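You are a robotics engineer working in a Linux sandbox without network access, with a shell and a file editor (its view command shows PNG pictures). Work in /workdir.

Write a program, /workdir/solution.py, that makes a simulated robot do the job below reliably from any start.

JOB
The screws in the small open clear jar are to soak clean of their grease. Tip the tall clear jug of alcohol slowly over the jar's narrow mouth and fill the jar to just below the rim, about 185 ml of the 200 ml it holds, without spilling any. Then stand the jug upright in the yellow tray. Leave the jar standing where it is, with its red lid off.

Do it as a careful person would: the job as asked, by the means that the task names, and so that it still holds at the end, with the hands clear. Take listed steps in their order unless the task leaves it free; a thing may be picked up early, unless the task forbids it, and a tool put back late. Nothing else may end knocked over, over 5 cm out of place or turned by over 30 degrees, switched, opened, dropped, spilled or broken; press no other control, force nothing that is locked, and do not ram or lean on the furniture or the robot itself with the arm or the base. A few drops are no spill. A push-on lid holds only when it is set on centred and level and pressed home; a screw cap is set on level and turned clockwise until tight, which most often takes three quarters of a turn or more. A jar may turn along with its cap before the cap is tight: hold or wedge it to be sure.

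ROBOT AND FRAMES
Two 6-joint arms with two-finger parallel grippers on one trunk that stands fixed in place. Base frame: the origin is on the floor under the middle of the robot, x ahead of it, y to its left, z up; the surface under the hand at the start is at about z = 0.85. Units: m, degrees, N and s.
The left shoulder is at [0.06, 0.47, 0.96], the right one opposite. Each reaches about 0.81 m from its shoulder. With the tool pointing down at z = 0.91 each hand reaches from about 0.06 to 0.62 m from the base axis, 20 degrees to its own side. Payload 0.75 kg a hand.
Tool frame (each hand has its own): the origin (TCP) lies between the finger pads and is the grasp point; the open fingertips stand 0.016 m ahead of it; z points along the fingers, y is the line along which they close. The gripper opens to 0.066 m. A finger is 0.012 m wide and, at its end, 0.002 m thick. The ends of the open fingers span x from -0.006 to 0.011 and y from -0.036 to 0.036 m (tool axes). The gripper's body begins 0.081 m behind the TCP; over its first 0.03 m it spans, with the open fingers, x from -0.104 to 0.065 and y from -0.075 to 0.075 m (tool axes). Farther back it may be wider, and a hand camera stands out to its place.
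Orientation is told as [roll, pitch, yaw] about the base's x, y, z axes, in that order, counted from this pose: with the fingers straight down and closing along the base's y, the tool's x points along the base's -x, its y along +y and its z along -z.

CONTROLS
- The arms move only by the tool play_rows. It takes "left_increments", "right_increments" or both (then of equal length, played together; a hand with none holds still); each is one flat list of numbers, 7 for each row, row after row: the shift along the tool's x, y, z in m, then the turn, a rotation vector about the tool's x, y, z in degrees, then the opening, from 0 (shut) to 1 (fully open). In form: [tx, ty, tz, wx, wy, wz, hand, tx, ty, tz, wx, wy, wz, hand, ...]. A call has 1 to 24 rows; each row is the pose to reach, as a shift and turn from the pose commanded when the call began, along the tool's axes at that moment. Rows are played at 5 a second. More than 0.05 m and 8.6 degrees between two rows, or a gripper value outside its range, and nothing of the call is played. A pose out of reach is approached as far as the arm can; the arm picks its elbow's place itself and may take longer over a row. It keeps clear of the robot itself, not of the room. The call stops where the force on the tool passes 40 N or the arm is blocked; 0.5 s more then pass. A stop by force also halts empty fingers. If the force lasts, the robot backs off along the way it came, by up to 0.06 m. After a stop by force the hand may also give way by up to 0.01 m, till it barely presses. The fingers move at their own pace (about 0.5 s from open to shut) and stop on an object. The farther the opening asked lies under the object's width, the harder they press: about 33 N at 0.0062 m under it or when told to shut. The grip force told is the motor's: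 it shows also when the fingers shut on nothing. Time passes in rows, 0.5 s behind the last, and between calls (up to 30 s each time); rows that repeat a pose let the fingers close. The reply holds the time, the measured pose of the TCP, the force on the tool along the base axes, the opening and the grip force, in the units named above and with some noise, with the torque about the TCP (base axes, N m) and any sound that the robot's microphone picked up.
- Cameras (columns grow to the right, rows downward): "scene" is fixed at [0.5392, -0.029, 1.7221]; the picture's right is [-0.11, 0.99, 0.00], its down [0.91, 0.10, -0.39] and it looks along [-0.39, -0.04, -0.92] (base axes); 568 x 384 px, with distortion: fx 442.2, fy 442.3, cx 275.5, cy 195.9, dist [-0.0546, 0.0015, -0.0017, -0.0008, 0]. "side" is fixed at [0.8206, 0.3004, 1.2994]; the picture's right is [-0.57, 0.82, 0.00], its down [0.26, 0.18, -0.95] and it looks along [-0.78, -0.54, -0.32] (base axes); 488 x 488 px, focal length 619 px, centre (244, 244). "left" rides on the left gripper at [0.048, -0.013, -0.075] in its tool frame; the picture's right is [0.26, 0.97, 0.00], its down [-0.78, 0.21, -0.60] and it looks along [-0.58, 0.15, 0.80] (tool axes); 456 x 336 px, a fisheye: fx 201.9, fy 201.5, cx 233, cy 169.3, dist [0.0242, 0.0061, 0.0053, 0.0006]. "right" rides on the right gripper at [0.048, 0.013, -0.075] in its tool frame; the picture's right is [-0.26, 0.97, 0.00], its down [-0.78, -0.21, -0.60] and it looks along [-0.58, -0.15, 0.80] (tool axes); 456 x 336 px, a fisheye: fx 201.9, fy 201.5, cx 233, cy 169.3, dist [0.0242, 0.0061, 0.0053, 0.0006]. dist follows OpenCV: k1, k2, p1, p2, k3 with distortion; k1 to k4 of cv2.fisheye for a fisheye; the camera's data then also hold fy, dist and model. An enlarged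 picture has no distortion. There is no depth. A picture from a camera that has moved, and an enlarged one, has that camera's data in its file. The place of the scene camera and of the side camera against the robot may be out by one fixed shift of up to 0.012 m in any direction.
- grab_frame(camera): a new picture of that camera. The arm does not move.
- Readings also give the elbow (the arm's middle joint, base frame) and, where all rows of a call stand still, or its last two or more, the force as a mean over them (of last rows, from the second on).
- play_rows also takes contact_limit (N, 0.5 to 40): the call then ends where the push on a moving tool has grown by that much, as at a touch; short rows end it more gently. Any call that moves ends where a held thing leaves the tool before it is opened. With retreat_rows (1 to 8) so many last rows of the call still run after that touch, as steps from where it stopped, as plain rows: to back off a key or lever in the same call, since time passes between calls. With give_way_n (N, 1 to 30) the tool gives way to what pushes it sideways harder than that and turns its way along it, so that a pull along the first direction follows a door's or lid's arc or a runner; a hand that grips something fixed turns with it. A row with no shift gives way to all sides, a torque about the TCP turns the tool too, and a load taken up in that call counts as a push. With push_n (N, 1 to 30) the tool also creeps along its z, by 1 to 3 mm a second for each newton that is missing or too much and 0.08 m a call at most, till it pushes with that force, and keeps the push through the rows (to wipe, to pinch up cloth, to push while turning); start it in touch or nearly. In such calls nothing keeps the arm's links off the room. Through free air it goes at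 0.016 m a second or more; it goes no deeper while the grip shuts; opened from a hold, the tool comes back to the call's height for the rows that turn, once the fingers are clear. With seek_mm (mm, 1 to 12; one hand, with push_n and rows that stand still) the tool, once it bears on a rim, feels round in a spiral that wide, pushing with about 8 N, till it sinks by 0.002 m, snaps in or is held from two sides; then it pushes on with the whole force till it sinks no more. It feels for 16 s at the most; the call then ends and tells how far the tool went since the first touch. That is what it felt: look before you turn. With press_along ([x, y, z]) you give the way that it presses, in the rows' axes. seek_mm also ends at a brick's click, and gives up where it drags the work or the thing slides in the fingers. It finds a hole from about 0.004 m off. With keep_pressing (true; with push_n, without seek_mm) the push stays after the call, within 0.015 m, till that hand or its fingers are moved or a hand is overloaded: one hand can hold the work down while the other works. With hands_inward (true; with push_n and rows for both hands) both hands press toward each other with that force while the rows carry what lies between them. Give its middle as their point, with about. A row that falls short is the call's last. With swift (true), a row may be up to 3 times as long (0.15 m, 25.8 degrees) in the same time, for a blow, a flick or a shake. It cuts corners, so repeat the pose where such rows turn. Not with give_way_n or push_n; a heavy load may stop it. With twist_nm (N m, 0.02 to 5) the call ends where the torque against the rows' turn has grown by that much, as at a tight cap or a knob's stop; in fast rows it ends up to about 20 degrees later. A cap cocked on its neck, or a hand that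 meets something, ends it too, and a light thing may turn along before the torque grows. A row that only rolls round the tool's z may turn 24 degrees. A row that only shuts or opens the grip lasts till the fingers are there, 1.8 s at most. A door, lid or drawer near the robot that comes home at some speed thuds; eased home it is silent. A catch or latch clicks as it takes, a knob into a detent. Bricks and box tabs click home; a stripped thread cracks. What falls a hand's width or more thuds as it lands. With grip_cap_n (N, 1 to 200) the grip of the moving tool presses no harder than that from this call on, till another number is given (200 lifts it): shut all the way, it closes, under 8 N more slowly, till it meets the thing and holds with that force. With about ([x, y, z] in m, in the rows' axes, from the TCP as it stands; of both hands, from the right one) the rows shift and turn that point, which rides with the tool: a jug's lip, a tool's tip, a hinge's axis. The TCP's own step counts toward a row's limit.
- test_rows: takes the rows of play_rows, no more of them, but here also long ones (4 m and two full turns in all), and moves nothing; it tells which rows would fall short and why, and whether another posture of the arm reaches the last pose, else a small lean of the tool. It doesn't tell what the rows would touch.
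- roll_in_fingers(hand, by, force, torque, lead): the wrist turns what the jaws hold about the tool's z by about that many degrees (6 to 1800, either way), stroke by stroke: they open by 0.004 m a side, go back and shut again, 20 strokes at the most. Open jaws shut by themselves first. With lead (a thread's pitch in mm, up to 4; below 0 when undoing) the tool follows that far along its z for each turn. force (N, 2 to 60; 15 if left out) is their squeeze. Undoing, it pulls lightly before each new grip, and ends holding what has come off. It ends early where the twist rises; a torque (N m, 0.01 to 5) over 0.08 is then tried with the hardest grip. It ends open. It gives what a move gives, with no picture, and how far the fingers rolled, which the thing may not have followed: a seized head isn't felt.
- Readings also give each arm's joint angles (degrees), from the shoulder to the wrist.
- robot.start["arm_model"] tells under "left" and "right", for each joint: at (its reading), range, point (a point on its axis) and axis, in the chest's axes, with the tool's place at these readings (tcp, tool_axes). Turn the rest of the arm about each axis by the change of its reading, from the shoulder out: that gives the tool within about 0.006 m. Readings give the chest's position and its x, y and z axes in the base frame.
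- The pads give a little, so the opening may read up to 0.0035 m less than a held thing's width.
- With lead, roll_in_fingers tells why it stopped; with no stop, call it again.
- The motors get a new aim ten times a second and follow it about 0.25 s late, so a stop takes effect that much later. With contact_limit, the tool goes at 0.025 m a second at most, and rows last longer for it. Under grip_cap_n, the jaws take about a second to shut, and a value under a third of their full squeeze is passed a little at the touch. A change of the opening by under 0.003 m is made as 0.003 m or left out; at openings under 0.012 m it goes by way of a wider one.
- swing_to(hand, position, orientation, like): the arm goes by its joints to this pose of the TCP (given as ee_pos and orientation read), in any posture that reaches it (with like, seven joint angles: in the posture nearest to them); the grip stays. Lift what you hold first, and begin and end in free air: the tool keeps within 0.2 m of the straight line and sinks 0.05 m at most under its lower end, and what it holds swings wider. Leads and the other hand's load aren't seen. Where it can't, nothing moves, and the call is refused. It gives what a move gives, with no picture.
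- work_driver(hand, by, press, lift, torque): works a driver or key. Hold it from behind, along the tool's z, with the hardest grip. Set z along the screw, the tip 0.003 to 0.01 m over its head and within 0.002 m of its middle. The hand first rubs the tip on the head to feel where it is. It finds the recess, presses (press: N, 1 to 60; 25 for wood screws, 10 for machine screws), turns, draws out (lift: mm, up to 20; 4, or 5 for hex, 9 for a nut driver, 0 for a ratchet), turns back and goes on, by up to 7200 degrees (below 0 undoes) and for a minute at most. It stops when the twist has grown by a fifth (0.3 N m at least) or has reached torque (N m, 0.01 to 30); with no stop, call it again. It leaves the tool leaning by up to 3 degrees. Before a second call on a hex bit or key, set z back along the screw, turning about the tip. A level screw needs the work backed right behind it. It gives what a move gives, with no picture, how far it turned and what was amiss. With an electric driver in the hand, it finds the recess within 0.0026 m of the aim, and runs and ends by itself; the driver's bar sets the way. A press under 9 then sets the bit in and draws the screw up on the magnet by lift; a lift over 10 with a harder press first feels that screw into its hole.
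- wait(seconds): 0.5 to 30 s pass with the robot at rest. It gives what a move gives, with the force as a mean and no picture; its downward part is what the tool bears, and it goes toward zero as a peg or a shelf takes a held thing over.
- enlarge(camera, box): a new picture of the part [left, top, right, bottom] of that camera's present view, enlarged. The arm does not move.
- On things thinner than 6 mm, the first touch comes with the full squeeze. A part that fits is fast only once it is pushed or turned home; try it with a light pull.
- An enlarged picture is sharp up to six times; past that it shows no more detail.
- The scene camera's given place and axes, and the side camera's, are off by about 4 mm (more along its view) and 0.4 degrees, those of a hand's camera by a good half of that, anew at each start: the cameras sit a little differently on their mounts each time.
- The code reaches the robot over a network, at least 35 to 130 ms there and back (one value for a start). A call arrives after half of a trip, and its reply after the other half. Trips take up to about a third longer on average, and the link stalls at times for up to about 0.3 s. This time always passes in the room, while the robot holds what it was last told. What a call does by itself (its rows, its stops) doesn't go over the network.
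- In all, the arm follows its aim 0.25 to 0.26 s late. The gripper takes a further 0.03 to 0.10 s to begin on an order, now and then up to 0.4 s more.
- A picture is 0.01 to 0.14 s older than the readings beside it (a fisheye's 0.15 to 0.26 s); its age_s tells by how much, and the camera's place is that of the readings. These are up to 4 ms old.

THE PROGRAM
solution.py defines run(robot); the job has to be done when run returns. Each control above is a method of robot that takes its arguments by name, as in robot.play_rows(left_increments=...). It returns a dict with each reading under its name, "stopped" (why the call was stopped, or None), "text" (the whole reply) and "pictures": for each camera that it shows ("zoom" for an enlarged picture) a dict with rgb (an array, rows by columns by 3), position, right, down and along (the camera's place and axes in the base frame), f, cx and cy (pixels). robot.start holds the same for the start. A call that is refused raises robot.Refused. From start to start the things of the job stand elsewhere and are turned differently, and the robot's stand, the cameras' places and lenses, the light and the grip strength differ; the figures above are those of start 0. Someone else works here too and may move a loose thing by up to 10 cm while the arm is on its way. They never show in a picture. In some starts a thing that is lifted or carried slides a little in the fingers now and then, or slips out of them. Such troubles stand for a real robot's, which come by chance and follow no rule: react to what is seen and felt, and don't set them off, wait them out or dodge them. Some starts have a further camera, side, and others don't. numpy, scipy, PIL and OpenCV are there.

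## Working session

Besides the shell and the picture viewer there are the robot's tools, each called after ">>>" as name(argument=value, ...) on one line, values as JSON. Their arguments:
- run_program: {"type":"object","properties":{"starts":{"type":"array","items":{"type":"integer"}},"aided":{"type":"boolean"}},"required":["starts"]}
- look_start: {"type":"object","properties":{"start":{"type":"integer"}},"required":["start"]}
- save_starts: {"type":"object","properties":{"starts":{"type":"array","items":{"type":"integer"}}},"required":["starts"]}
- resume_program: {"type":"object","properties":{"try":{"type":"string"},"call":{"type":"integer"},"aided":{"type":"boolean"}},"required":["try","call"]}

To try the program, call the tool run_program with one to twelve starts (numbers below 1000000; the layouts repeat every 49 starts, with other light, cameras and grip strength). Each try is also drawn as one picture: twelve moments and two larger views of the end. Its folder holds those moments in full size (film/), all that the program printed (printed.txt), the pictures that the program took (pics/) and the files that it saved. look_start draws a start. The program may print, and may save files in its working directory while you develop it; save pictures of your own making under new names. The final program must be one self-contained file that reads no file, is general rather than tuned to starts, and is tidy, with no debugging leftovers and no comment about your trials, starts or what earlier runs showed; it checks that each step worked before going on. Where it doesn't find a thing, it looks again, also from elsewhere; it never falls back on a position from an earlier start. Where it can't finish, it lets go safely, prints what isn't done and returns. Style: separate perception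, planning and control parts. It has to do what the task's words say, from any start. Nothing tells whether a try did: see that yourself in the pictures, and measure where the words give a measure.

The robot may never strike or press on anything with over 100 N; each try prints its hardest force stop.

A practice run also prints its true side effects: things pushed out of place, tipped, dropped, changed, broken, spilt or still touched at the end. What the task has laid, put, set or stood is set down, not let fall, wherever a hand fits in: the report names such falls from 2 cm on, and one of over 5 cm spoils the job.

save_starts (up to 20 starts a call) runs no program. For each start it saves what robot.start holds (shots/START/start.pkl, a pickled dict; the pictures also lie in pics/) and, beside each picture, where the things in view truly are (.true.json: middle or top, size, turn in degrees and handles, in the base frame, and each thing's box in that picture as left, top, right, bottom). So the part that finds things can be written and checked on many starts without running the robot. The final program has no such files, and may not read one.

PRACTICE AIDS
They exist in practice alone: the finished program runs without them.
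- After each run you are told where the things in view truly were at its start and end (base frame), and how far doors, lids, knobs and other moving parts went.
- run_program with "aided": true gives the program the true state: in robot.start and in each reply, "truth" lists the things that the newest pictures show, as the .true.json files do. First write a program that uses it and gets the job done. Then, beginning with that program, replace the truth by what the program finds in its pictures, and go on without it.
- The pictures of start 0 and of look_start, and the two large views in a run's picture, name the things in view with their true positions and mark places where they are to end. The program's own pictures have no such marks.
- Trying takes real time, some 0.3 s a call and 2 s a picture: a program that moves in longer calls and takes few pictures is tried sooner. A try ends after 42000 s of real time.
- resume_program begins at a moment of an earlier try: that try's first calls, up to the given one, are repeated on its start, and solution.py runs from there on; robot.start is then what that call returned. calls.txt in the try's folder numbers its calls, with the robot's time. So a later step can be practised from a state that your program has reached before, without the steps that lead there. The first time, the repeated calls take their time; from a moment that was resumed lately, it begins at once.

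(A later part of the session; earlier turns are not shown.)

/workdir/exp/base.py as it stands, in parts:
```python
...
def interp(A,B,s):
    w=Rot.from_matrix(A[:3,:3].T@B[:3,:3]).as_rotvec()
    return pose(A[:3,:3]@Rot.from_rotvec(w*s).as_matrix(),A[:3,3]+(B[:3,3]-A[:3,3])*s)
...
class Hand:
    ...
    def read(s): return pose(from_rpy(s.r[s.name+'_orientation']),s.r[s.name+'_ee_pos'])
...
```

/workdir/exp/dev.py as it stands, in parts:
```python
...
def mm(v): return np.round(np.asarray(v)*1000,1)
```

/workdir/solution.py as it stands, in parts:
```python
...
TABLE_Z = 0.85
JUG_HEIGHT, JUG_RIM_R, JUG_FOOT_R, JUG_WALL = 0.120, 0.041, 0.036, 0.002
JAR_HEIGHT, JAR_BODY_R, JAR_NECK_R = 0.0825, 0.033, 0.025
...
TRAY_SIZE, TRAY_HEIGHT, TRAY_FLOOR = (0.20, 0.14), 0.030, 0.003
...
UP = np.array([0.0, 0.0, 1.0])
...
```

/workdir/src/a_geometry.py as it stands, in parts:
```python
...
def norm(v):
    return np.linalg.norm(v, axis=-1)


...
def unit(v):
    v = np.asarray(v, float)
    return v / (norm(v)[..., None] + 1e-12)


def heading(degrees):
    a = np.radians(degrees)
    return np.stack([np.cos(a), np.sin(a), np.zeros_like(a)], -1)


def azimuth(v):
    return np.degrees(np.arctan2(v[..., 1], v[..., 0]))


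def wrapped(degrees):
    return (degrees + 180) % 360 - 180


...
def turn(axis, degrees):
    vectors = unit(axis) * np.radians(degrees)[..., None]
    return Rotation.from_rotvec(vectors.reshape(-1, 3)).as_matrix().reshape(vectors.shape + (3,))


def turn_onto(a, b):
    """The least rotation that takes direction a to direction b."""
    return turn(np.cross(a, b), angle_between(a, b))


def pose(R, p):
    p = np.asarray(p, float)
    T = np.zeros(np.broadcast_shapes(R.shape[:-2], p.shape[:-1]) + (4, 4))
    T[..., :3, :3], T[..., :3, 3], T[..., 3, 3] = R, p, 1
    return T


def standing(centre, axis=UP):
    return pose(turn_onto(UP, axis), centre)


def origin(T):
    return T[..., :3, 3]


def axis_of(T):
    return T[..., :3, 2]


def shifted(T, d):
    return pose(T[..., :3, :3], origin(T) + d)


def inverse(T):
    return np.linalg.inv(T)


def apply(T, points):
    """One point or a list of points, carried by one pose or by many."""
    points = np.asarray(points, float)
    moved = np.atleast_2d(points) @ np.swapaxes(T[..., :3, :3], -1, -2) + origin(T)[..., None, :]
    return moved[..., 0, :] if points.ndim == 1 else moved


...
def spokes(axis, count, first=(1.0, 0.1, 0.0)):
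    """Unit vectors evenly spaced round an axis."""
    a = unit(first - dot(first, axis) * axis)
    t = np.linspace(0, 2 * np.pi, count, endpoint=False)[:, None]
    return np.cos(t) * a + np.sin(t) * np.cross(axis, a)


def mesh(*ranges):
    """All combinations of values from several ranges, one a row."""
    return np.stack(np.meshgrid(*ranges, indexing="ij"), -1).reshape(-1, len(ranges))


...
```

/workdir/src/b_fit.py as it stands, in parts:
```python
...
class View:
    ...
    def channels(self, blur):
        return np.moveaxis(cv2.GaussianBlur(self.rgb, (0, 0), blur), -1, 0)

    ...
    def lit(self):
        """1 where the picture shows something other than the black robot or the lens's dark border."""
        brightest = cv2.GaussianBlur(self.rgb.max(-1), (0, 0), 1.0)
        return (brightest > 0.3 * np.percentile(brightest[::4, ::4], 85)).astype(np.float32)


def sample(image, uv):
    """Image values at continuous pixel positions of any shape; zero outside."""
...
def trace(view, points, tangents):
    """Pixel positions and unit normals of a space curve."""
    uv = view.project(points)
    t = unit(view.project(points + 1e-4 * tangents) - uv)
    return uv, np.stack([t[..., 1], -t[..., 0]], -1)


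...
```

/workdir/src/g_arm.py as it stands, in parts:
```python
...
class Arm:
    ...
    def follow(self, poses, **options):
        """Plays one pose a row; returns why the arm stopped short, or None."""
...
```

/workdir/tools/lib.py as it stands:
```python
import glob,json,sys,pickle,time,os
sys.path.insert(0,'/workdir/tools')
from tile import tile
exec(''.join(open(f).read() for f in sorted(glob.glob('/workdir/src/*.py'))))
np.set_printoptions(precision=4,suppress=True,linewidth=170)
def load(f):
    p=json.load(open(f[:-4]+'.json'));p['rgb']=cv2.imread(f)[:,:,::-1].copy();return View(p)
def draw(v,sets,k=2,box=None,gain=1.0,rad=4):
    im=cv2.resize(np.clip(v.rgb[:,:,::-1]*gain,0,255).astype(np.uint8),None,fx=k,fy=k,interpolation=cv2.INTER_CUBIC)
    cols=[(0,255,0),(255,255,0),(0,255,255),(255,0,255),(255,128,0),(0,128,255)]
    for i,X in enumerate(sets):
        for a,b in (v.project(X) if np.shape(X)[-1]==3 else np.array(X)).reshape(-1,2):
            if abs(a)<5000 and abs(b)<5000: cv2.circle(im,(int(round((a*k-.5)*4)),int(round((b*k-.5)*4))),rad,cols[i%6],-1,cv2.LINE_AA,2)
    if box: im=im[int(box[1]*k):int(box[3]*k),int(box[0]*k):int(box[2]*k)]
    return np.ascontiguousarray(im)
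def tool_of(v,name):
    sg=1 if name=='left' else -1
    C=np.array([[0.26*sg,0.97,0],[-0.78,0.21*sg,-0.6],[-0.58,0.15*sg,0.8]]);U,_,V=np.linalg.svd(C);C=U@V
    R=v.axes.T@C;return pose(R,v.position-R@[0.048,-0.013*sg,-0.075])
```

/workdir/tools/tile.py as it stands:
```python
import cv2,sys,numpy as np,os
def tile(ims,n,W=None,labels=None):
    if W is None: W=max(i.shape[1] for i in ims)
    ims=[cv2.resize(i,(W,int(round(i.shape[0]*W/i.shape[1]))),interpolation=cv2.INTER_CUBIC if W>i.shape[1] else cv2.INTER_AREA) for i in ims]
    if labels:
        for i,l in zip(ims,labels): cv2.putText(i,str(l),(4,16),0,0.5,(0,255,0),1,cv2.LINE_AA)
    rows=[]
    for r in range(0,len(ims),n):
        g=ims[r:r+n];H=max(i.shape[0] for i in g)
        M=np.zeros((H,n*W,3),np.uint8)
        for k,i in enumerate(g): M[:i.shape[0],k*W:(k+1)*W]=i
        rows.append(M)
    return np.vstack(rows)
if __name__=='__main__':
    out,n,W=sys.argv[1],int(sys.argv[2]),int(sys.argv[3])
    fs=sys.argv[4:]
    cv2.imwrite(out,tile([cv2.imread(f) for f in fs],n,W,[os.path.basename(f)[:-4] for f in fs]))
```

View /workdir/my/a.png

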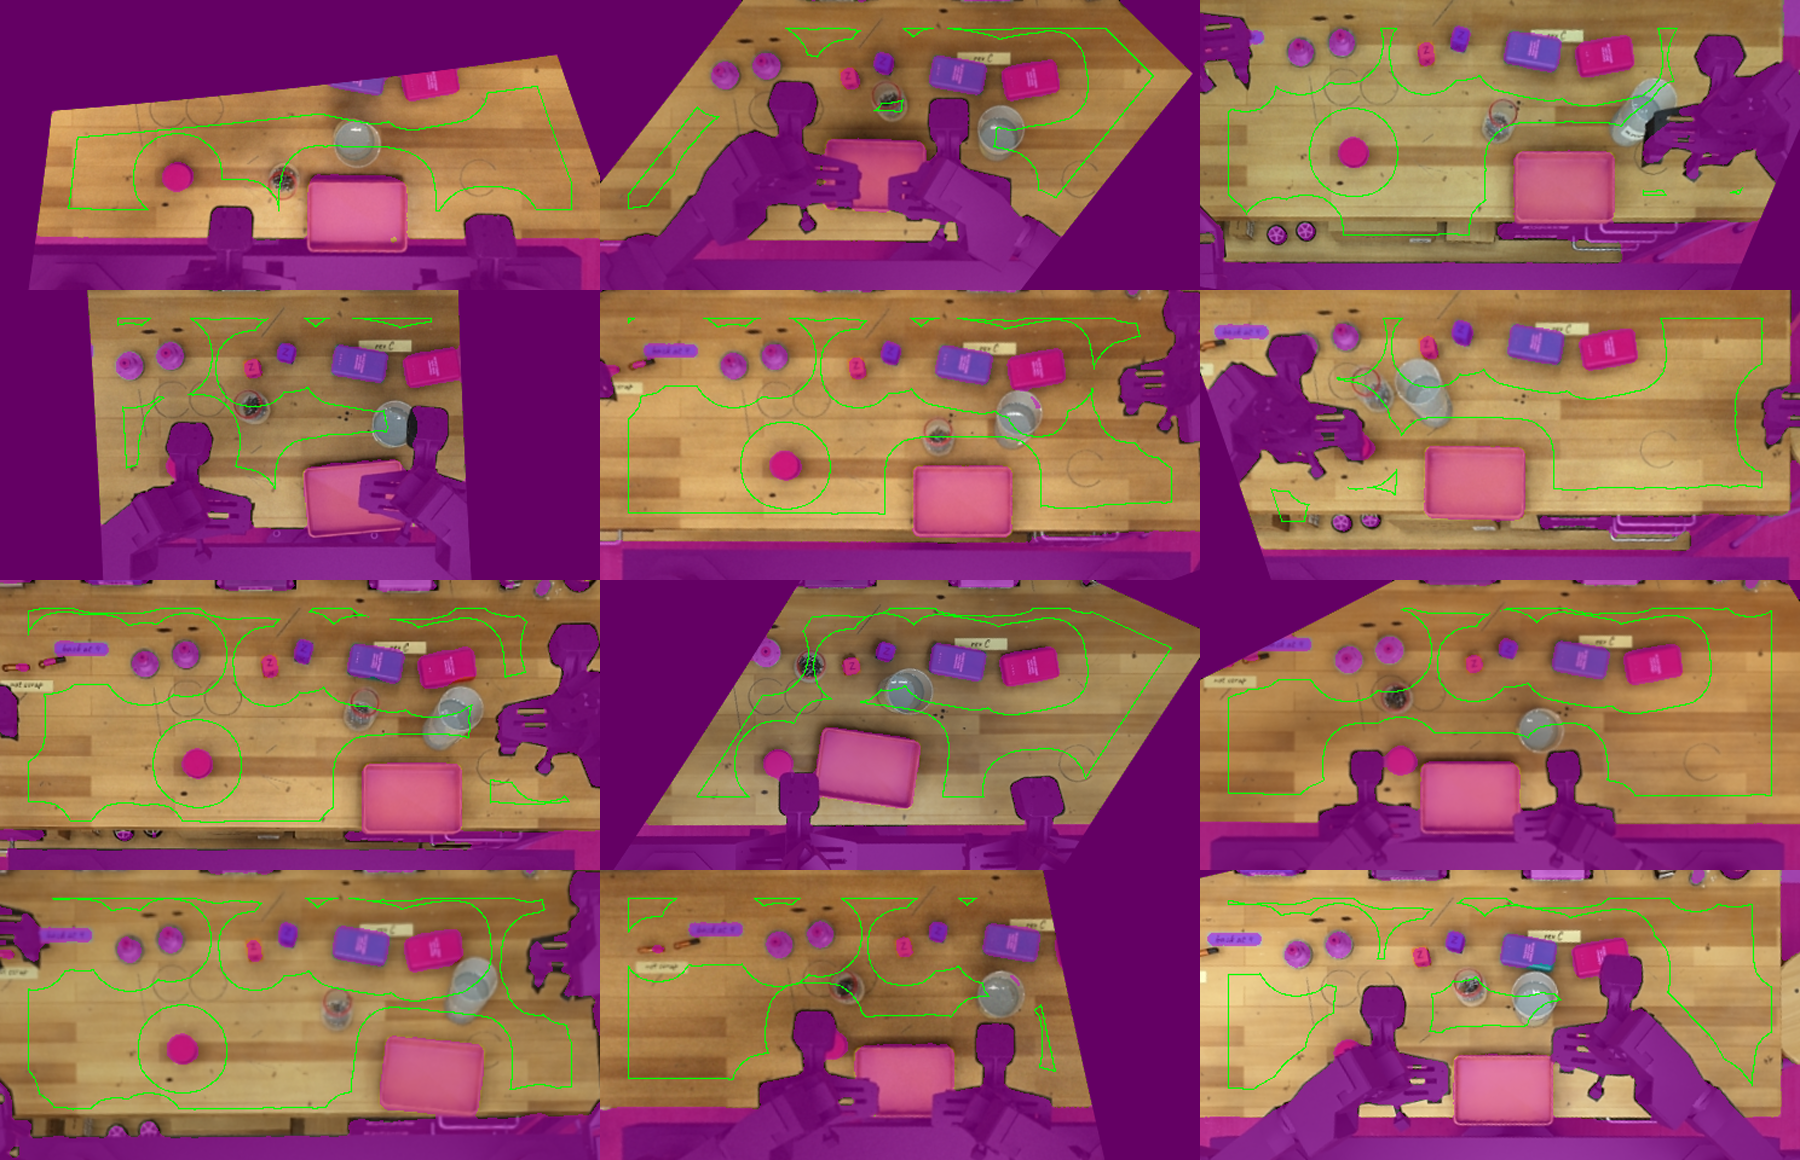

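```bash
cd /workdir; cat > src/d_liquid.py <<'EOF'

# ================================================================ perception: the liquid

JUG_DEPTH = 0.116
JUG_ML_PER_M3 = 1.11e6


def jug_bore(depth):
    """The jug's inner radius at a depth below its rim."""
    return JUG_RIM_R - JUG_WALL - JUG_TAPER * depth


def jug_volume(depth):
    """Millilitres in the upright jug when the surface lies at this depth below the rim."""
    a, b = jug_bore(depth), jug_bore(JUG_DEPTH)
    return JUG_ML_PER_M3 * np.pi * (JUG_DEPTH - depth) * (a * a + a * b + b * b) / 3


def jug_holds(tilt):
    """Millilitres that the jug holds below its lip at a tilt."""
    depth = (np.arange(100) + 0.5) / 100 * JUG_DEPTH
    r = jug_bore(depth)
    a = np.clip((jug_bore(0) - depth / np.tan(np.radians(np.asarray(tilt))[..., None])) / r, -1, 1)
    return JUG_ML_PER_M3 * JUG_DEPTH * (r * r * (np.arccos(a) - a * np.sqrt(1 - a * a))).mean(-1)


def tilt_holding(volume):
    """The tilt at which this much liquid just reaches the lip."""
    tilts = np.arange(87.0, 20.0, -1.0)
    return float(np.interp(volume, jug_holds(tilts), tilts))


def jug_surface(view, jug):
    """The depth of the liquid's surface below the standing jug's rim, and how clearly its edge shows."""
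    depths = np.arange(0.025, 0.108, 0.0005)
    image = np.log(view.channels(0.8)[0] + 20)
    s = spokes(axis_of(jug), 90)
    points = origin(jug) - depths[:, None, None] * axis_of(jug) + jug_bore(depths)[:, None, None] * s
    uv, normals = trace(view, points, np.cross(s, axis_of(jug)))
    darker_inside = sample(image, uv + 1.2 * normals) - sample(image, uv - 1.2 * normals)
    scores = (np.tanh(darker_inside / 0.06) * sample(view.lit(), uv)).mean(1)
    return float(depths[scores.argmax()]), float(scores.max())

EOF
cat > src/e_kinematics.py <<'EOF'

# ================================================================ planning: the arms

PARK_JOINTS = np.radians([0, -20, 90, 0, 110, 0])
PLAN_EASE = 10.0
MACHINES_X = 0.71

# Balls (x, y, z, radius) in the tool frame that together enclose a hand, and the radius of a forearm.
HAND_BALLS = np.array([[0, 0.025, -0.005, 0.022], [0, -0.025, -0.005, 0.022], [0, 0.04, -0.05, 0.035],
                       [0, -0.04, -0.05, 0.035], [0, 0.045, -0.105, 0.04], [0, -0.045, -0.105, 0.04],
                       [0.055, 0, -0.085, 0.025], [-0.06, 0, -0.11, 0.035], [-0.11, 0, -0.125, 0.05],
                       [0, 0, -0.16, 0.05]])
FOREARM_R = 0.05
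ARM_RADII = np.append(HAND_BALLS[:, 3], [FOREARM_R] * 4)


class Linkage:
    """Closed-form kinematics of one arm, for one pose or many.

    The joints, in radians, are waist, shoulder, elbow, forearm roll, wrist bend and wrist twist.
    """

    def __init__(self, start, name):
        model = start["arm_model"][name]
        points = np.array(model["point"])
        self.name, self.side = name, 1 if name == "left" else -1
        self.shoulder = np.array(start["chest position"]) + points[1]
        self.upper, self.fore = norm(points[3] - points[1]), norm(points[5] - points[3])
        self.hand = norm(np.array(model["tcp"]) - points[5])
        self.camera = np.array([0.048, -0.013 * self.side, -0.075])

    def wrist(self, T):
        return origin(T) - self.hand * axis_of(T)

    def waist(self, T):
        return azimuth(self.wrist(T) - self.shoulder)

    @staticmethod
    def limbs(waist, shoulder, elbow):
        """The directions of the upper arm, the forearm and the elbow's axis."""
        out = heading(np.degrees(waist))
        upper, fore = (np.sin(a)[..., None] * out + np.cos(a)[..., None] * UP for a in (shoulder, shoulder + elbow))
        return upper, fore, np.cross(UP, out)

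    def joints(self, T):
        d = self.wrist(T) - self.shoulder
        waist = np.arctan2(d[..., 1], d[..., 0])
        elbow = np.arccos(np.clip((dot(d, d) - self.upper ** 2 - self.fore ** 2) / (2 * self.upper * self.fore), -1, 1))
        shoulder = np.arccos(unit(d)[..., 2]) - np.arctan2(self.fore * np.sin(elbow),
                                                           self.upper + self.fore * np.cos(elbow))
        _, fore, across = self.limbs(waist, shoulder, elbow)
        y, z = T[..., :3, 1], axis_of(T)
        hinge = unit(np.cross(fore, z))
        return np.stack([waist, shoulder, elbow, np.arctan2(dot(np.cross(across, hinge), fore), dot(across, hinge)),
                         np.arccos(np.clip(dot(fore, z), -1, 1)),
                         np.arctan2(dot(np.cross(hinge, y), z), dot(hinge, y))], -1)

    def tool(self, q):
        upper, fore, across = self.limbs(q[..., 0], q[..., 1], q[..., 2])
        roll, bend, twist = q[..., 3:4], q[..., 4:5], q[..., 5:6]
        hinge = np.cos(roll) * across + np.sin(roll) * np.cross(fore, across)
        z = np.cos(bend) * fore + np.sin(bend) * np.cross(hinge, fore)
        y = np.cos(twist) * hinge + np.sin(twist) * np.cross(z, hinge)
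        return pose(np.stack([np.cross(y, z), y, z], -1),
                    self.shoulder + self.upper * upper + self.fore * fore + self.hand * z)

    def balls(self, T):
        """The centres of the balls that enclose hand and forearm; their radii are ARM_RADII."""
        q = self.joints(T)
        fore = self.limbs(q[..., 0], q[..., 1], q[..., 2])[1]
        back = np.linspace(0, 0.8, 4)[:, None] * self.fore
        return np.concatenate([apply(T, HAND_BALLS[:, :3]), self.wrist(T)[..., None, :] - back * fore[..., None, :]], -2)

    def ease(self, T):
        """How far a pose stays inside the arm's reach and short of the machines, in degrees or units of 2 mm."""
        waist, shoulder, elbow, roll, bend, twist = np.moveaxis(np.degrees(self.joints(T)), -1, 0)
        slack = self.upper + self.fore - 0.005 - norm(self.wrist(T) - self.shoulder)
        front = (apply(T, HAND_BALLS[:, :3])[..., 0] + HAND_BALLS[:, 3]).max(-1)
        return np.min([500 * slack, 500 * (MACHINES_X + 0.02 - front), 150 - elbow, 2 * (69 - shoulder), shoulder + 50,
                       124 - bend, bend - 8, 160 - abs(roll), 165 - abs(twist), 130 - abs(waist)], 0)

    def by_joints(self, A, B, count=40):
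        """The way from one pose to another with all joints moving evenly."""
        return self.tool(np.linspace(self.joints(A), self.joints(B), count))

    def drawn_back(self, T, degrees):
        """A pose raised by swinging the wrist up about the shoulder, which needs no more reach."""
        d = self.wrist(T) - self.shoulder
        return shifted(T, turn(np.cross(d, UP), degrees) @ d - d)


def ball_gap(a, radii_a, b, radii_b):
    """The least gap between two sets of balls."""
    return (norm(a[..., :, None, :] - b[..., None, :, :]) - radii_a[:, None] - radii_b).min((-1, -2))

EOF
cat > src/f_plan.py <<'EOF'

# ================================================================ planning: holding and carrying the jug

YAWS = np.arange(-180.0, 180.0, 10.0)
LIFT, FINGERS_CLEAR = 0.05, 0.026
SAFE_FOOT_Z = TABLE_Z + JAR_HEIGHT + 0.022
JUG_BALLS, JUG_BALL_RADII = np.outer([-0.02, -0.06, -0.10], UP), np.full(3, 0.045)


def jug_pose(lip, yaw, tilt, up=UP):
    """The jug with its lip at a point, tipped by tilt towards the direction yaw. Its x axis points at the lip."""
    R = turn_onto(UP, up) @ turn(UP, yaw) @ turn([0, 1, 0], tilt)
    return pose(R, lip - JUG_RIM_R * R[..., :, 0])


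def lip_of(jug, up):
    """The lowest point of the tipped jug's rim."""
    return origin(jug) + JUG_RIM_R * unit(dot(axis_of(jug), up) * axis_of(jug) - up)


def jar_gap(jug, jar):
    """The gap between the jug and the jar whose ring is centred at jar."""
    p = apply(inverse(jug), JAR_POINTS + jar)
    beside = norm(p[..., :2]) - JUG_RIM_R - JUG_TAPER * p[..., 2]
    beyond = np.maximum(p[..., 2], -JUG_HEIGHT - p[..., 2])
    outside = np.hypot(np.maximum(beside, 0), np.maximum(beyond, 0))
    return (outside + np.minimum(np.maximum(beside, beyond), 0)).min(-1)


class Grip:
    """How an arm holds the jug: held is the jug's pose in the tool frame, up is the vertical as that arm reads it."""

    def __init__(self, links, held, up=UP):
        self.links, self.held, self.up = links, held, up

    @classmethod
    def pinch(cls, links, lean, surface=0.054, up=UP):
        """A pinch on the wall as deep as it stays dry, with the jug on the side that the hand's camera sees best.

        Leaning the fingers along the wall gains reach, but holds less steadily.
        """
        depth = float(np.clip(surface - 0.020, 0.018, 0.034 - 0.0003 * lean))
        x, y = links.side * np.array([0, 1.0, 0]), links.side * np.array([1.0, 0, 0])
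        R = turn([0, 1, 0], -np.degrees(JUG_TAPER)) @ np.column_stack([x, y, -UP]) @ turn([0, 1, 0], -lean)
        radius = JUG_RIM_R - JUG_WALL / 2 - JUG_TAPER * depth
        pads = 0.004 + 0.4 * depth * np.tan(np.radians(lean))
        return cls(links, inverse(pose(R, [-radius, 0, -depth] - pads * x)), up)

    def depth(self):
        """How far below the rim the fingers hold."""
        return float(-origin(inverse(self.held))[2])

    def tool(self, jug):
        return jug @ inverse(self.held)

    def balls(self, jug):
        """Centres and radii of balls that enclose the arm and the jug."""
        return (np.concatenate([self.links.balls(self.tool(jug)), apply(jug, JUG_BALLS)], -2),
                np.append(ARM_RADII, JUG_BALL_RADII))

    def stand(self, places):
        """For each place of its rim's centre, the standing jug's pose that this grip reaches best, and the ease."""
        places = np.atleast_2d(places)
        jugs = pose(turn_onto(UP, self.up) @ turn(UP, YAWS), places[:, None])
        tools = self.tool(jugs)
        ease = np.minimum(self.links.ease(tools), self.links.ease(shifted(tools, (self.depth() + FINGERS_CLEAR) * UP)))
        best = (np.minimum(ease, 25) - np.abs(self.links.joints(tools)[..., 5])).argmax(1)
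        return jugs[np.arange(len(places)), best], ease[np.arange(len(places)), best]

    def stance(self, jug):
        """The wrist's place with the jug's yaw, tilt and roll."""
        angles = Rotation.from_matrix(turn_onto(self.up, UP) @ jug[:3, :3]).as_euler("ZYX", degrees=True)
        return np.append(self.links.wrist(self.tool(jug)), angles)

    def jug_at(self, stances):
        R = Rotation.from_euler("ZYX", stances[..., 3:].reshape(-1, 3), degrees=True).as_matrix()
        R = turn_onto(UP, self.up) @ R.reshape(stances.shape[:-1] + (3, 3)) @ self.held[:3, :3].T
        return pose(R, stances[..., :3] + self.links.hand * R[..., :, 2]) @ self.held


def plan_carry(grip, start, goal, jar, other_arm, keep_high=True):
    """Tool poses that take the held jug between two poses clear of the bench, the jar and the other arm, or None.

    The way is the best of many cubic curves. With keep_high it stays, where it can, above the height of the jar,
    which may have been moved.
    """
    a, b = grip.stance(start), grip.stance(goal)
    twists = np.degrees([grip.links.joints(grip.tool(jug))[5] for jug in (start, goal)])
    expected = wrapped(grip.links.waist(grip.tool(goal)) - grip.links.waist(grip.tool(start))) - twists[1] + twists[0]
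    b[3] = a[3] + expected + wrapped(b[3] - a[3] - expected)

    random, count = np.random.default_rng(0), 300
    inner = a + np.sort(random.uniform(0, 1, (count, 2, 6)), 1) * (b - a)
    inner[..., :3] = np.linspace(a, b, 4)[1:3, :3] + random.uniform([-1, -1, -0.2], 1, (count, 2, 3)) * \
        np.linspace(0, 0.16, count)[:, None, None]
    inner[0] = np.linspace(a, b, 4)[1:3]
    controls = np.concatenate([np.tile(a, (count, 1, 1)), inner, np.tile(b, (count, 1, 1))], 1)

    def along(controls, samples):
        s = np.linspace(0, 1, samples)[:, None]
        return grip.jug_at(np.hstack([(1 - s) ** 3, 3 * s * (1 - s) ** 2, 3 * s * s * (1 - s), s ** 3]) @ controls)

    def short_of(values, wanted, slack):
        """By how much each way falls below what is wanted, or below what its ends allow."""
        return np.maximum(min(wanted, values[0, 0] - slack, values[0, -1] - slack) - values.min(1), 0)

    jugs = along(controls, 25)
    foot = apply(jugs, JUG_POINTS)[..., 2].min(-1)
    faults = (short_of(grip.links.ease(grip.tool(jugs)), 4, 0.5) / 500 + short_of(foot, TABLE_Z + 0.045, 0.002) +
              short_of(jar_gap(jugs, jar), 0.03, 0.002) +
              short_of(ball_gap(*grip.balls(jugs), other_arm, ARM_RADII), 0.03, 0.005))
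    steps = np.diff(origin(jugs), axis=1)
    cost = norm(steps).sum(1) + 2 * norm(np.diff(steps, axis=1)).sum(1) + 100 * faults
    if keep_high:
        cost += 40 * (norm(steps[..., :2]) * np.maximum(SAFE_FOOT_Z - foot[:, 1:], 0)).sum(1)
    best = cost.argmin()
    return grip.tool(along(controls[best], 80)) if faults[best] < 0.002 else None


# ================================================================ planning: the pour

STAGE_TILT, LAST_TILT = 28.0, 82.0
WALL_CLEARANCE = 0.003
AIM_AFTER_BRIM, AIM_AHEAD = [3.0, 9.0, 17.0], [0.006, 0.0, -0.006]


def pouring_pose(ring, yaw, tilt, brim, raised=0.0):
    """The jug at a tilt over the jar, its wall just clear of the jar's rim.

    brim is the tilt at which the liquid first reaches the lip. The first thin flow clings to the wall and runs
    back along it, a full flow leaps forward, so the lip starts beyond the mouth's middle and then draws back.
    """
    up, tilt = axis_of(ring), np.asarray(tilt, float)
    ahead = np.interp(tilt - brim, AIM_AFTER_BRIM, AIM_AHEAD)
    slope = np.radians(90 - tilt) - JUG_TAPER
    height = RING_TO_MOUTH + (JAR_NECK_R + ahead) * np.tan(slope) + WALL_CLEARANCE / np.cos(slope) + raised
    lip = origin(ring) + ahead[..., None] * (heading(yaw) @ turn_onto(UP, up).T) + height[..., None] * up
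    return jug_pose(lip, yaw, tilt, up)


def approach_pose(ring, yaw, brim):
    """The jug over the jar, not yet pouring, with room for what is not yet known precisely."""
    return pouring_pose(ring, yaw, brim - 7, brim, 0.016)


def stage_pose(grip, jar, yaw):
    """Where the slightly tipped jug waits: above the jar's height and as near to the jar as the arm reaches."""
    lip = jar - 0.03 * heading(yaw)
    lip[2] = SAFE_FOOT_Z + JUG_HEIGHT * np.cos(np.radians(STAGE_TILT))
    inwards = heading(azimuth(grip.links.shoulder - jar))
    jugs = jug_pose(lip + np.arange(0, 0.2, 0.01)[:, None] * inwards, yaw, STAGE_TILT, grip.up)
    return jugs[(grip.links.ease(grip.tool(jugs)) >= PLAN_EASE).argmax()]


def watching_poses(links, jar, yaw):
    """Tool poses from which the other hand sees the jar's neck and the lip from the side, each with a cost."""
    bearing, distance, pitch = mesh([-130, -115, -100, -85, -70, -55, 55, 70, 85, 100, 115, 130],
                                    [0.23, 0.27, 0.31, 0.35, 0.39], [16, 24, 32]).T
    back = np.cos(np.radians(16)) * heading(yaw + bearing) + np.sin(np.radians(16)) * UP
    y = unit(np.cross(back, UP))
    z = (turn(y, pitch) @ -back[:, :, None])[..., 0]
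    R = np.stack([np.cross(y, z), y, z], -1)
    cost = 0.4 * ((np.abs(bearing) - 90) / 30) ** 2 + 4 * (distance - 0.23) + 0.01 * np.abs(pitch - 24)
    return pose(R, jar + 0.015 * UP + distance[:, None] * back - R @ links.camera), cost


def plan_watch(links, grip, jugs, jar, yaw):
    """The best pose for the watching hand while the jug goes through these poses, with its cost; or None."""
    poses, cost = watching_poses(links, jar, yaw)
    balls, radii = grip.balls(jugs)
    eyes = apply(poses, links.camera)
    sight = np.linspace(jar + 0.01 * UP, eyes, 12, axis=1)
    hand = len(HAND_BALLS)
    usable = ((links.ease(poses) >= PLAN_EASE) &
              (ball_gap(links.balls(poses)[:, None], ARM_RADII, balls, radii).min(1) > 0.035) &
              (ball_gap(sight[:, None], np.zeros(12), balls[:, :hand], radii[:hand]).min(1) > 0.005))
    for i in sorted(np.flatnonzero(usable), key=lambda i: cost[i]):
        way = links.balls(links.by_joints(links.tool(PARK_JOINTS), poses[i], 14))
        if ball_gap(way, ARM_RADII, balls[0], radii).min() > 0.03 and (way[..., 2] - ARM_RADII).min() > TABLE_Z + 0.09:
            return poses[i], cost[i]
    return None


class PourPlan:
    def __init__(self, cost, yaw, stage, watch):
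        self.cost, self.yaw, self.stage, self.watch = cost, yaw, stage, watch


def plan_pour(grip, watcher, jar, brim, room, least_ease=PLAN_EASE):
    """The best direction in which to pour with this grip, or None. room(points) tells how free the bench is."""
    ring = standing(jar, grip.up)
    tilts = np.linspace(brim - 3, LAST_TILT, 8)
    options = []
    for yaw in YAWS:
        jugs = np.concatenate([[approach_pose(ring, yaw, brim)], pouring_pose(ring, yaw, tilts, brim)])
        tools = grip.tool(jugs)
        ease = grip.links.ease(tools).min()
        if ease >= least_ease:
            wrist_rate = np.degrees(np.abs(np.diff(grip.links.joints(tools[1:]), axis=0)).max()) / (tilts[1] - tilts[0])
            crowded = max(0.035 - room(apply(jugs[1], [JUG_FOOT_R, 0, -JUG_HEIGHT])), 0) / 0.035
            options.append((0.04 * max(22 - ease, 0) + 0.5 * max(wrist_rate - 1.3, 0) + 1.2 * crowded, yaw, jugs))
    best = None
    for cost, yaw, jugs in sorted(options, key=lambda option: option[0]):
        if best is None or cost < best.cost:
            stage = stage_pose(grip, jar, yaw)
            watch = plan_watch(watcher, grip, np.concatenate([[stage], jugs[::2]]), jar, yaw)
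            if watch and (best is None or cost + watch[1] < best.cost):
                best = PourPlan(cost + watch[1], yaw, stage, watch[0])
    return best


# ================================================================ planning: which hand does what

LEAN_COSTS = {0: 0.0, 10: 0.25, 20: 0.8, 30: 1.8, 38: 3.5}
RELAY_COST = 1.3


class Bench:
    """Where things stand: the centres of the jug's rim and the jar's ring, the tray's pose and the clutter."""

    def __init__(self, jug, jar, tray, clutter):
        self.jug, self.jar, self.tray, self.clutter = jug, jar, tray, clutter

    def jug_in_tray(self):
        return bool((np.abs(apply(inverse(self.tray), self.jug)[:2]) < TRAY_HALF - JUG_FOOT_R + 0.008).all())

    def free_spots(self):
        """Places (of the jug's rim) on bare bench top where the jug may be stood for a while, each with a cost."""
        spots = mesh(np.arange(0.32, 0.58, 0.015), np.arange(-0.45, 0.46, 0.015), [TABLE_Z + JUG_HEIGHT])
        room = np.minimum(self.clutter.room(spots), norm((spots - self.jar)[:, :2]) - JAR_BODY_R - 0.015)
        free = room > JUG_FOOT_R + 0.016
        return spots[free], 30 * np.maximum(0.072 - room[free], 0)


def tray_spots(tray):
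    """Places (of the jug's rim) for the jug standing in the tray, each with a cost."""
    shifts = mesh(np.linspace(-0.04, 0.04, 9), [-0.01, 0, 0.01], [JUG_HEIGHT + TRAY_FLOOR - TRAY_HEIGHT])
    return apply(tray, shifts), 4 * np.abs(shifts[:, 0]) + 30 * np.abs(shifts[:, 1])


def best_stand(grip, spots, costs, least_ease=PLAN_EASE):
    """The jug's pose at the cheapest spot that the grip reaches, or None."""
    if not len(spots):
        return None
    jugs, ease = grip.stand(spots)
    costs = np.where(ease >= least_ease, costs + 0.02 * np.maximum(20 - ease, 0), np.inf)
    return jugs[costs.argmin()] if np.isfinite(costs.min()) else None


class Leg:
    """One trip of the jug in one hand: whether it pours on the way, and whether it ends in the tray.

    If it does not, spot_costs tells how good each of the bench's free spots is for the legs that follow.
    """

    def __init__(self, cost, name, lean, pours, to_tray, spot_costs):
        self.cost, self.name, self.lean = cost, name, lean
        self.pours, self.to_tray, self.spot_costs = pours, to_tray, spot_costs


def plan_leg(linkages, bench, brim, filled):
    """The first leg of the cheapest way to finish the job, handing the jug over on the bench if need be; or None."""
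    spots, spot_costs = bench.free_spots()
    places = np.vstack([bench.jug, spots])
    spot_costs = np.append(np.inf, spot_costs + RELAY_COST)
    in_tray, tray_costs = tray_spots(bench.tray)
    choices, reach, placing, pouring = [], [], [], []
    for links, other in (linkages, linkages[::-1]):
        for lean, lean_cost in LEAN_COSTS.items():
            grip = Grip.pinch(links, lean)
            choices.append((links.name, lean))
            reach.append(np.where(grip.stand(places)[1] >= PLAN_EASE, 0.0, np.inf))
            placing.append(np.where(grip.stand(in_tray)[1] >= PLAN_EASE, tray_costs, np.inf).min())
            plan = None if filled else plan_pour(grip, other, bench.jar, brim, bench.clutter.room)
            pouring.append(plan.cost + 0.6 * lean_cost if plan else np.inf)
    reach, placing, pouring = np.array(reach), np.array(placing), np.array(pouring)
    taking = reach + 0.4 * np.array([LEAN_COSTS[lean] for _, lean in choices])[:, None]

    to_finish = spot_costs + (taking + placing[:, None]).min(0)
    ending = np.minimum(placing, (reach + to_finish).min(1))
    to_pour = spot_costs + (taking + (pouring + ending)[:, None]).min(0)
    legs = []
    for i, choice in enumerate(choices):
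        to_tray = placing[i] <= ending[i]
        legs.append(Leg(taking[i, 0] + ending[i] + (0 if filled else pouring[i]), *choice, not filled, to_tray,
                        to_finish[1:]))
        if not filled:
            legs.append(Leg(taking[i, 0] + (reach[i] + to_pour).min(), *choice, False, False, to_pour[1:]))
    best = min(legs, key=lambda leg: leg.cost)
    return best if np.isfinite(best.cost) else None

EOF
cat > my/t9.py <<'EOF'
exec(open('tools/lib.py').read())
class Fake:
    """clutter from the truth"""
    def __init__(s,T):
        s.B=[(np.array(t['centre']),np.array(t['size'][:2])/2,t['yaw']) for t in T if t['name'] not in('alcohol jug','screw jar') and 0.85<t['centre'][2]<0.9]
    def room(s,p):
        d=np.minimum(p[...,0]-0.22,1.0)
        for c,h,y in s.B:
            q=np.abs((p-c)@turn(UP,y))[...,:2]-h;d=np.minimum(d,norm(np.maximum(q,0)))
        return d
def bench_of(s):
    T={}
    for g in glob.glob(f'shots/{s}/pics/*.true.json'):
        for t in json.load(open(g))['things']:
            if 'centre' in t and 'size' in t and 'yaw' in t: T[(t['name'],tuple(t['centre']))]=t
    L=list(T.values());N={t['name']:t for t in L}
    jug=np.array(N['alcohol jug']['centre'])+[0,0,.06];jar=np.array(N['screw jar']['centre']);jar[2]=.917;tr=N['kitting tray']
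    return Bench(jug,jar,pose(turn(UP,tr['yaw']),np.array(tr['centre'])+[0,0,.015]),Fake(L))
start=pickle.load(open('shots/0/start.pkl','rb'));LK={n:Linkage(start,n) for n in('left','right')}
if __name__=='__main__':
  for s in map(int,sys.argv[1:]):
    b=bench_of(s);filled=False;out=[];t0=time.time()
    for k in range(4):
        leg=plan_leg(list(LK.values()),b,52,filled)
        if leg is None: out.append('NONE');break
        g=Grip.pinch(LK[leg.name],leg.lean);o=LK['left' if leg.name=='right' else 'right'];park=o.balls(o.tool(PARK_JOINTS))
        J,e=g.stand(b.jug);J=shifted(J[0],LIFT*UP);txt=f'{leg.name[0].upper()}{leg.lean} c{leg.cost:.1f}'
        if leg.pours:
            P=plan_pour(g,o,b.jar,52,b.clutter.room);filled=True
            eye=apply(P.watch,o.camera)-b.jar
            w1=plan_carry(g,J,P.stage,b.jar,park);A=approach_pose(standing(b.jar),P.yaw,52)
            w2=plan_carry(g,P.stage,A,b.jar,o.balls(P.watch),False)
            w3=plan_carry(g,pouring_pose(standing(b.jar),P.yaw,60,52,0.015),P.stage,b.jar,o.balls(P.watch),False)
            txt+=f' pour c{P.cost:.1f} yaw-w {wrapped(P.yaw-azimuth(b.jar-g.links.shoulder)):.0f} eye {wrapped(azimuth(eye)-P.yaw):.0f}/{norm(eye):.2f} '+''.join('-' if w is not None else 'X' for w in(w1,w2,w3));J=P.stage
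        G=best_stand(g,*tray_spots(b.tray)) if leg.to_tray else best_stand(g,b.free_spots()[0],leg.spot_costs)
        w=plan_carry(g,J,shifted(G,LIFT*UP),b.jar,park)
        txt+=(' tray' if leg.to_tray else ' spot %.2f,%.2f r%.3f'%(*origin(G)[:2],b.clutter.room(origin(G))))+('' if w is not None else ' X')
        out.append(txt);b.jug=origin(G)
        if leg.to_tray: break
    print(s,' | '.join(out),'t %.1f'%(time.time()-t0))
EOF
python3 my/t9.py $(seq 0 38)
```

```text
0 R10 c0.7 pour c0.5 yaw-w -110 eye 100/0.27 --- tray t 1.7
1 R38 c5.0 pour c1.5 yaw-w -88 eye 115/0.23 --- tray t 1.2
2 R20 c2.0 pour c1.2 yaw-w -110 eye 130/0.23 --- tray t 1.3
3 R10 c2.9 spot 0.43,-0.01 r0.082 | L20 c1.5 pour c0.7 yaw-w 72 eye -115/0.27 --- tray t 2.4
4 R0 c0.9 pour c0.9 yaw-w -139 eye -115/0.31 --- tray t 1.5
5 L0 c0.6 pour c0.6 yaw-w 126 eye 115/0.27 --- tray t 1.6
6 R0 c0.6 pour c0.6 yaw-w -140 eye -100/0.27 --- tray t 1.5
7 L30 c3.3 spot 0.32,0.36 r0.082 | L0 c1.3 pour c1.3 yaw-w 150 eye 85/0.27 --- tray t 1.8
8 R20 c2.3 spot 0.41,0.02 r0.065 | L0 c0.5 pour c0.5 yaw-w 132 eye 100/0.27 --- tray t 2.5
9 R10 c0.8 pour c0.5 yaw-w -78 eye 100/0.27 --- tray t 1.4
10 R20 c2.5 spot 0.41,0.02 r0.065 | L0 c0.6 pour c0.6 yaw-w 141 eye 100/0.27 --- tray t 2.5
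11 R0 c3.3 spot 0.41,-0.03 r0.065 | L20 c1.6 pour c0.8 yaw-w 85 eye -115/0.23 --- tray t 2.1
12 R0 c2.0 spot 0.32,-0.04 r0.066 | L0 c0.5 pour c0.5 yaw-w 134 eye 100/0.27 --- tray t 2.6
13 R0 c1.1 pour c1.1 yaw-w -139 eye -100/0.31 --- tray t 1.3
14 R10 c3.2 spot 0.43,-0.01 r0.066 | L20 c1.5 pour c0.7 yaw-w 83 eye -115/0.31 --- tray t 2.3
15 R10 c1.5 pour c1.2 yaw-w -126 eye -115/0.31 --- tray t 1.3
16 R20 c1.6 pour c0.8 yaw-w -101 eye 115/0.23 --- tray t 1.2
17 L30 c2.7 spot 0.32,0.24 r0.085 | L0 c0.7 pour c0.7 yaw-w 142 eye 100/0.27 --- tray t 2.7
18 R0 c0.6 pour c0.6 yaw-w -101 eye 115/0.31 --- tray t 1.6
19 R0 c0.7 pour c0.7 yaw-w -135 eye -100/0.35 --- tray t 1.4
20 R20 c1.1 pour c0.3 yaw-w -95 eye 100/0.27 --- tray t 1.5
21 R20 c2.5 pour c1.7 yaw-w -127 eye -115/0.35 --- tray t 1.3
22 R0 c3.8 spot 0.32,0.03 r0.071 | L30 c2.5 pour c0.2 yaw-w 62 eye -100/0.23 --- tray t 2.4
23 R0 c2.6 spot 0.41,-0.03 r0.065 | L20 c1.0 pour c0.2 yaw-w 76 eye -100/0.27 --- tray t 2.5
24 R20 c3.1 spot 0.32,0.06 r0.073 | L20 c1.5 pour c0.6 yaw-w 87 eye -115/0.23 --- tray t 2.5
25 R30 c2.5 pour c0.7 yaw-w -104 eye 115/0.23 --- tray t 1.4
26 R0 c0.7 pour c0.7 yaw-w -142 eye -100/0.27 --- tray t 1.4
27 R20 c2.6 pour c1.8 yaw-w -132 eye -100/0.35 --- tray t 1.1
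28 R20 c4.0 spot 0.44,0.00 r0.058 | L20 c1.9 pour c1.1 yaw-w 115 eye 115/0.35 --- tray t 2.2
29 R30 c2.3 pour c0.5 yaw-w -102 eye 115/0.23 --- tray t 1.2
30 R30 c2.4 pour c0.6 yaw-w -99 eye 100/0.23 --- tray t 1.2
31 R0 c0.6 pour c0.6 yaw-w -140 eye -100/0.27 --- tray t 1.4
32 R0 c3.8 spot 0.43,-0.04 r0.063 | L30 c2.2 pour c0.4 yaw-w 85 eye -115/0.23 --- tray t 2.2
33 R20 c1.0 pour c0.2 yaw-w -97 eye 100/0.27 --- tray t 1.5
34 R20 c2.6 spot 0.41,0.02 r0.062 | L0 c0.7 pour c0.7 yaw-w 143 eye 100/0.27 --- tray t 2.7
35 R10 c3.2 spot 0.41,0.00 r0.065 | L10 c1.5 pour c1.2 yaw-w 126 eye 115/0.39 --- tray t 2.7
36 R20 c2.3 spot 0.41,0.02 r0.066 | L0 c0.5 pour c0.5 yaw-w 136 eye 100/0.27 --- tray t 2.7
37 R0 c2.8 spot 0.41,-0.03 r0.065 | L20 c1.3 pour c0.5 yaw-w 84 eye -115/0.27 --- tray t 2.3
38 R38 c3.5 spot 0.46,0.06 r0.062 | L0 c0.5 pour c0.5 yaw-w 133 eye 100/0.27 --- tray t 2.7
```

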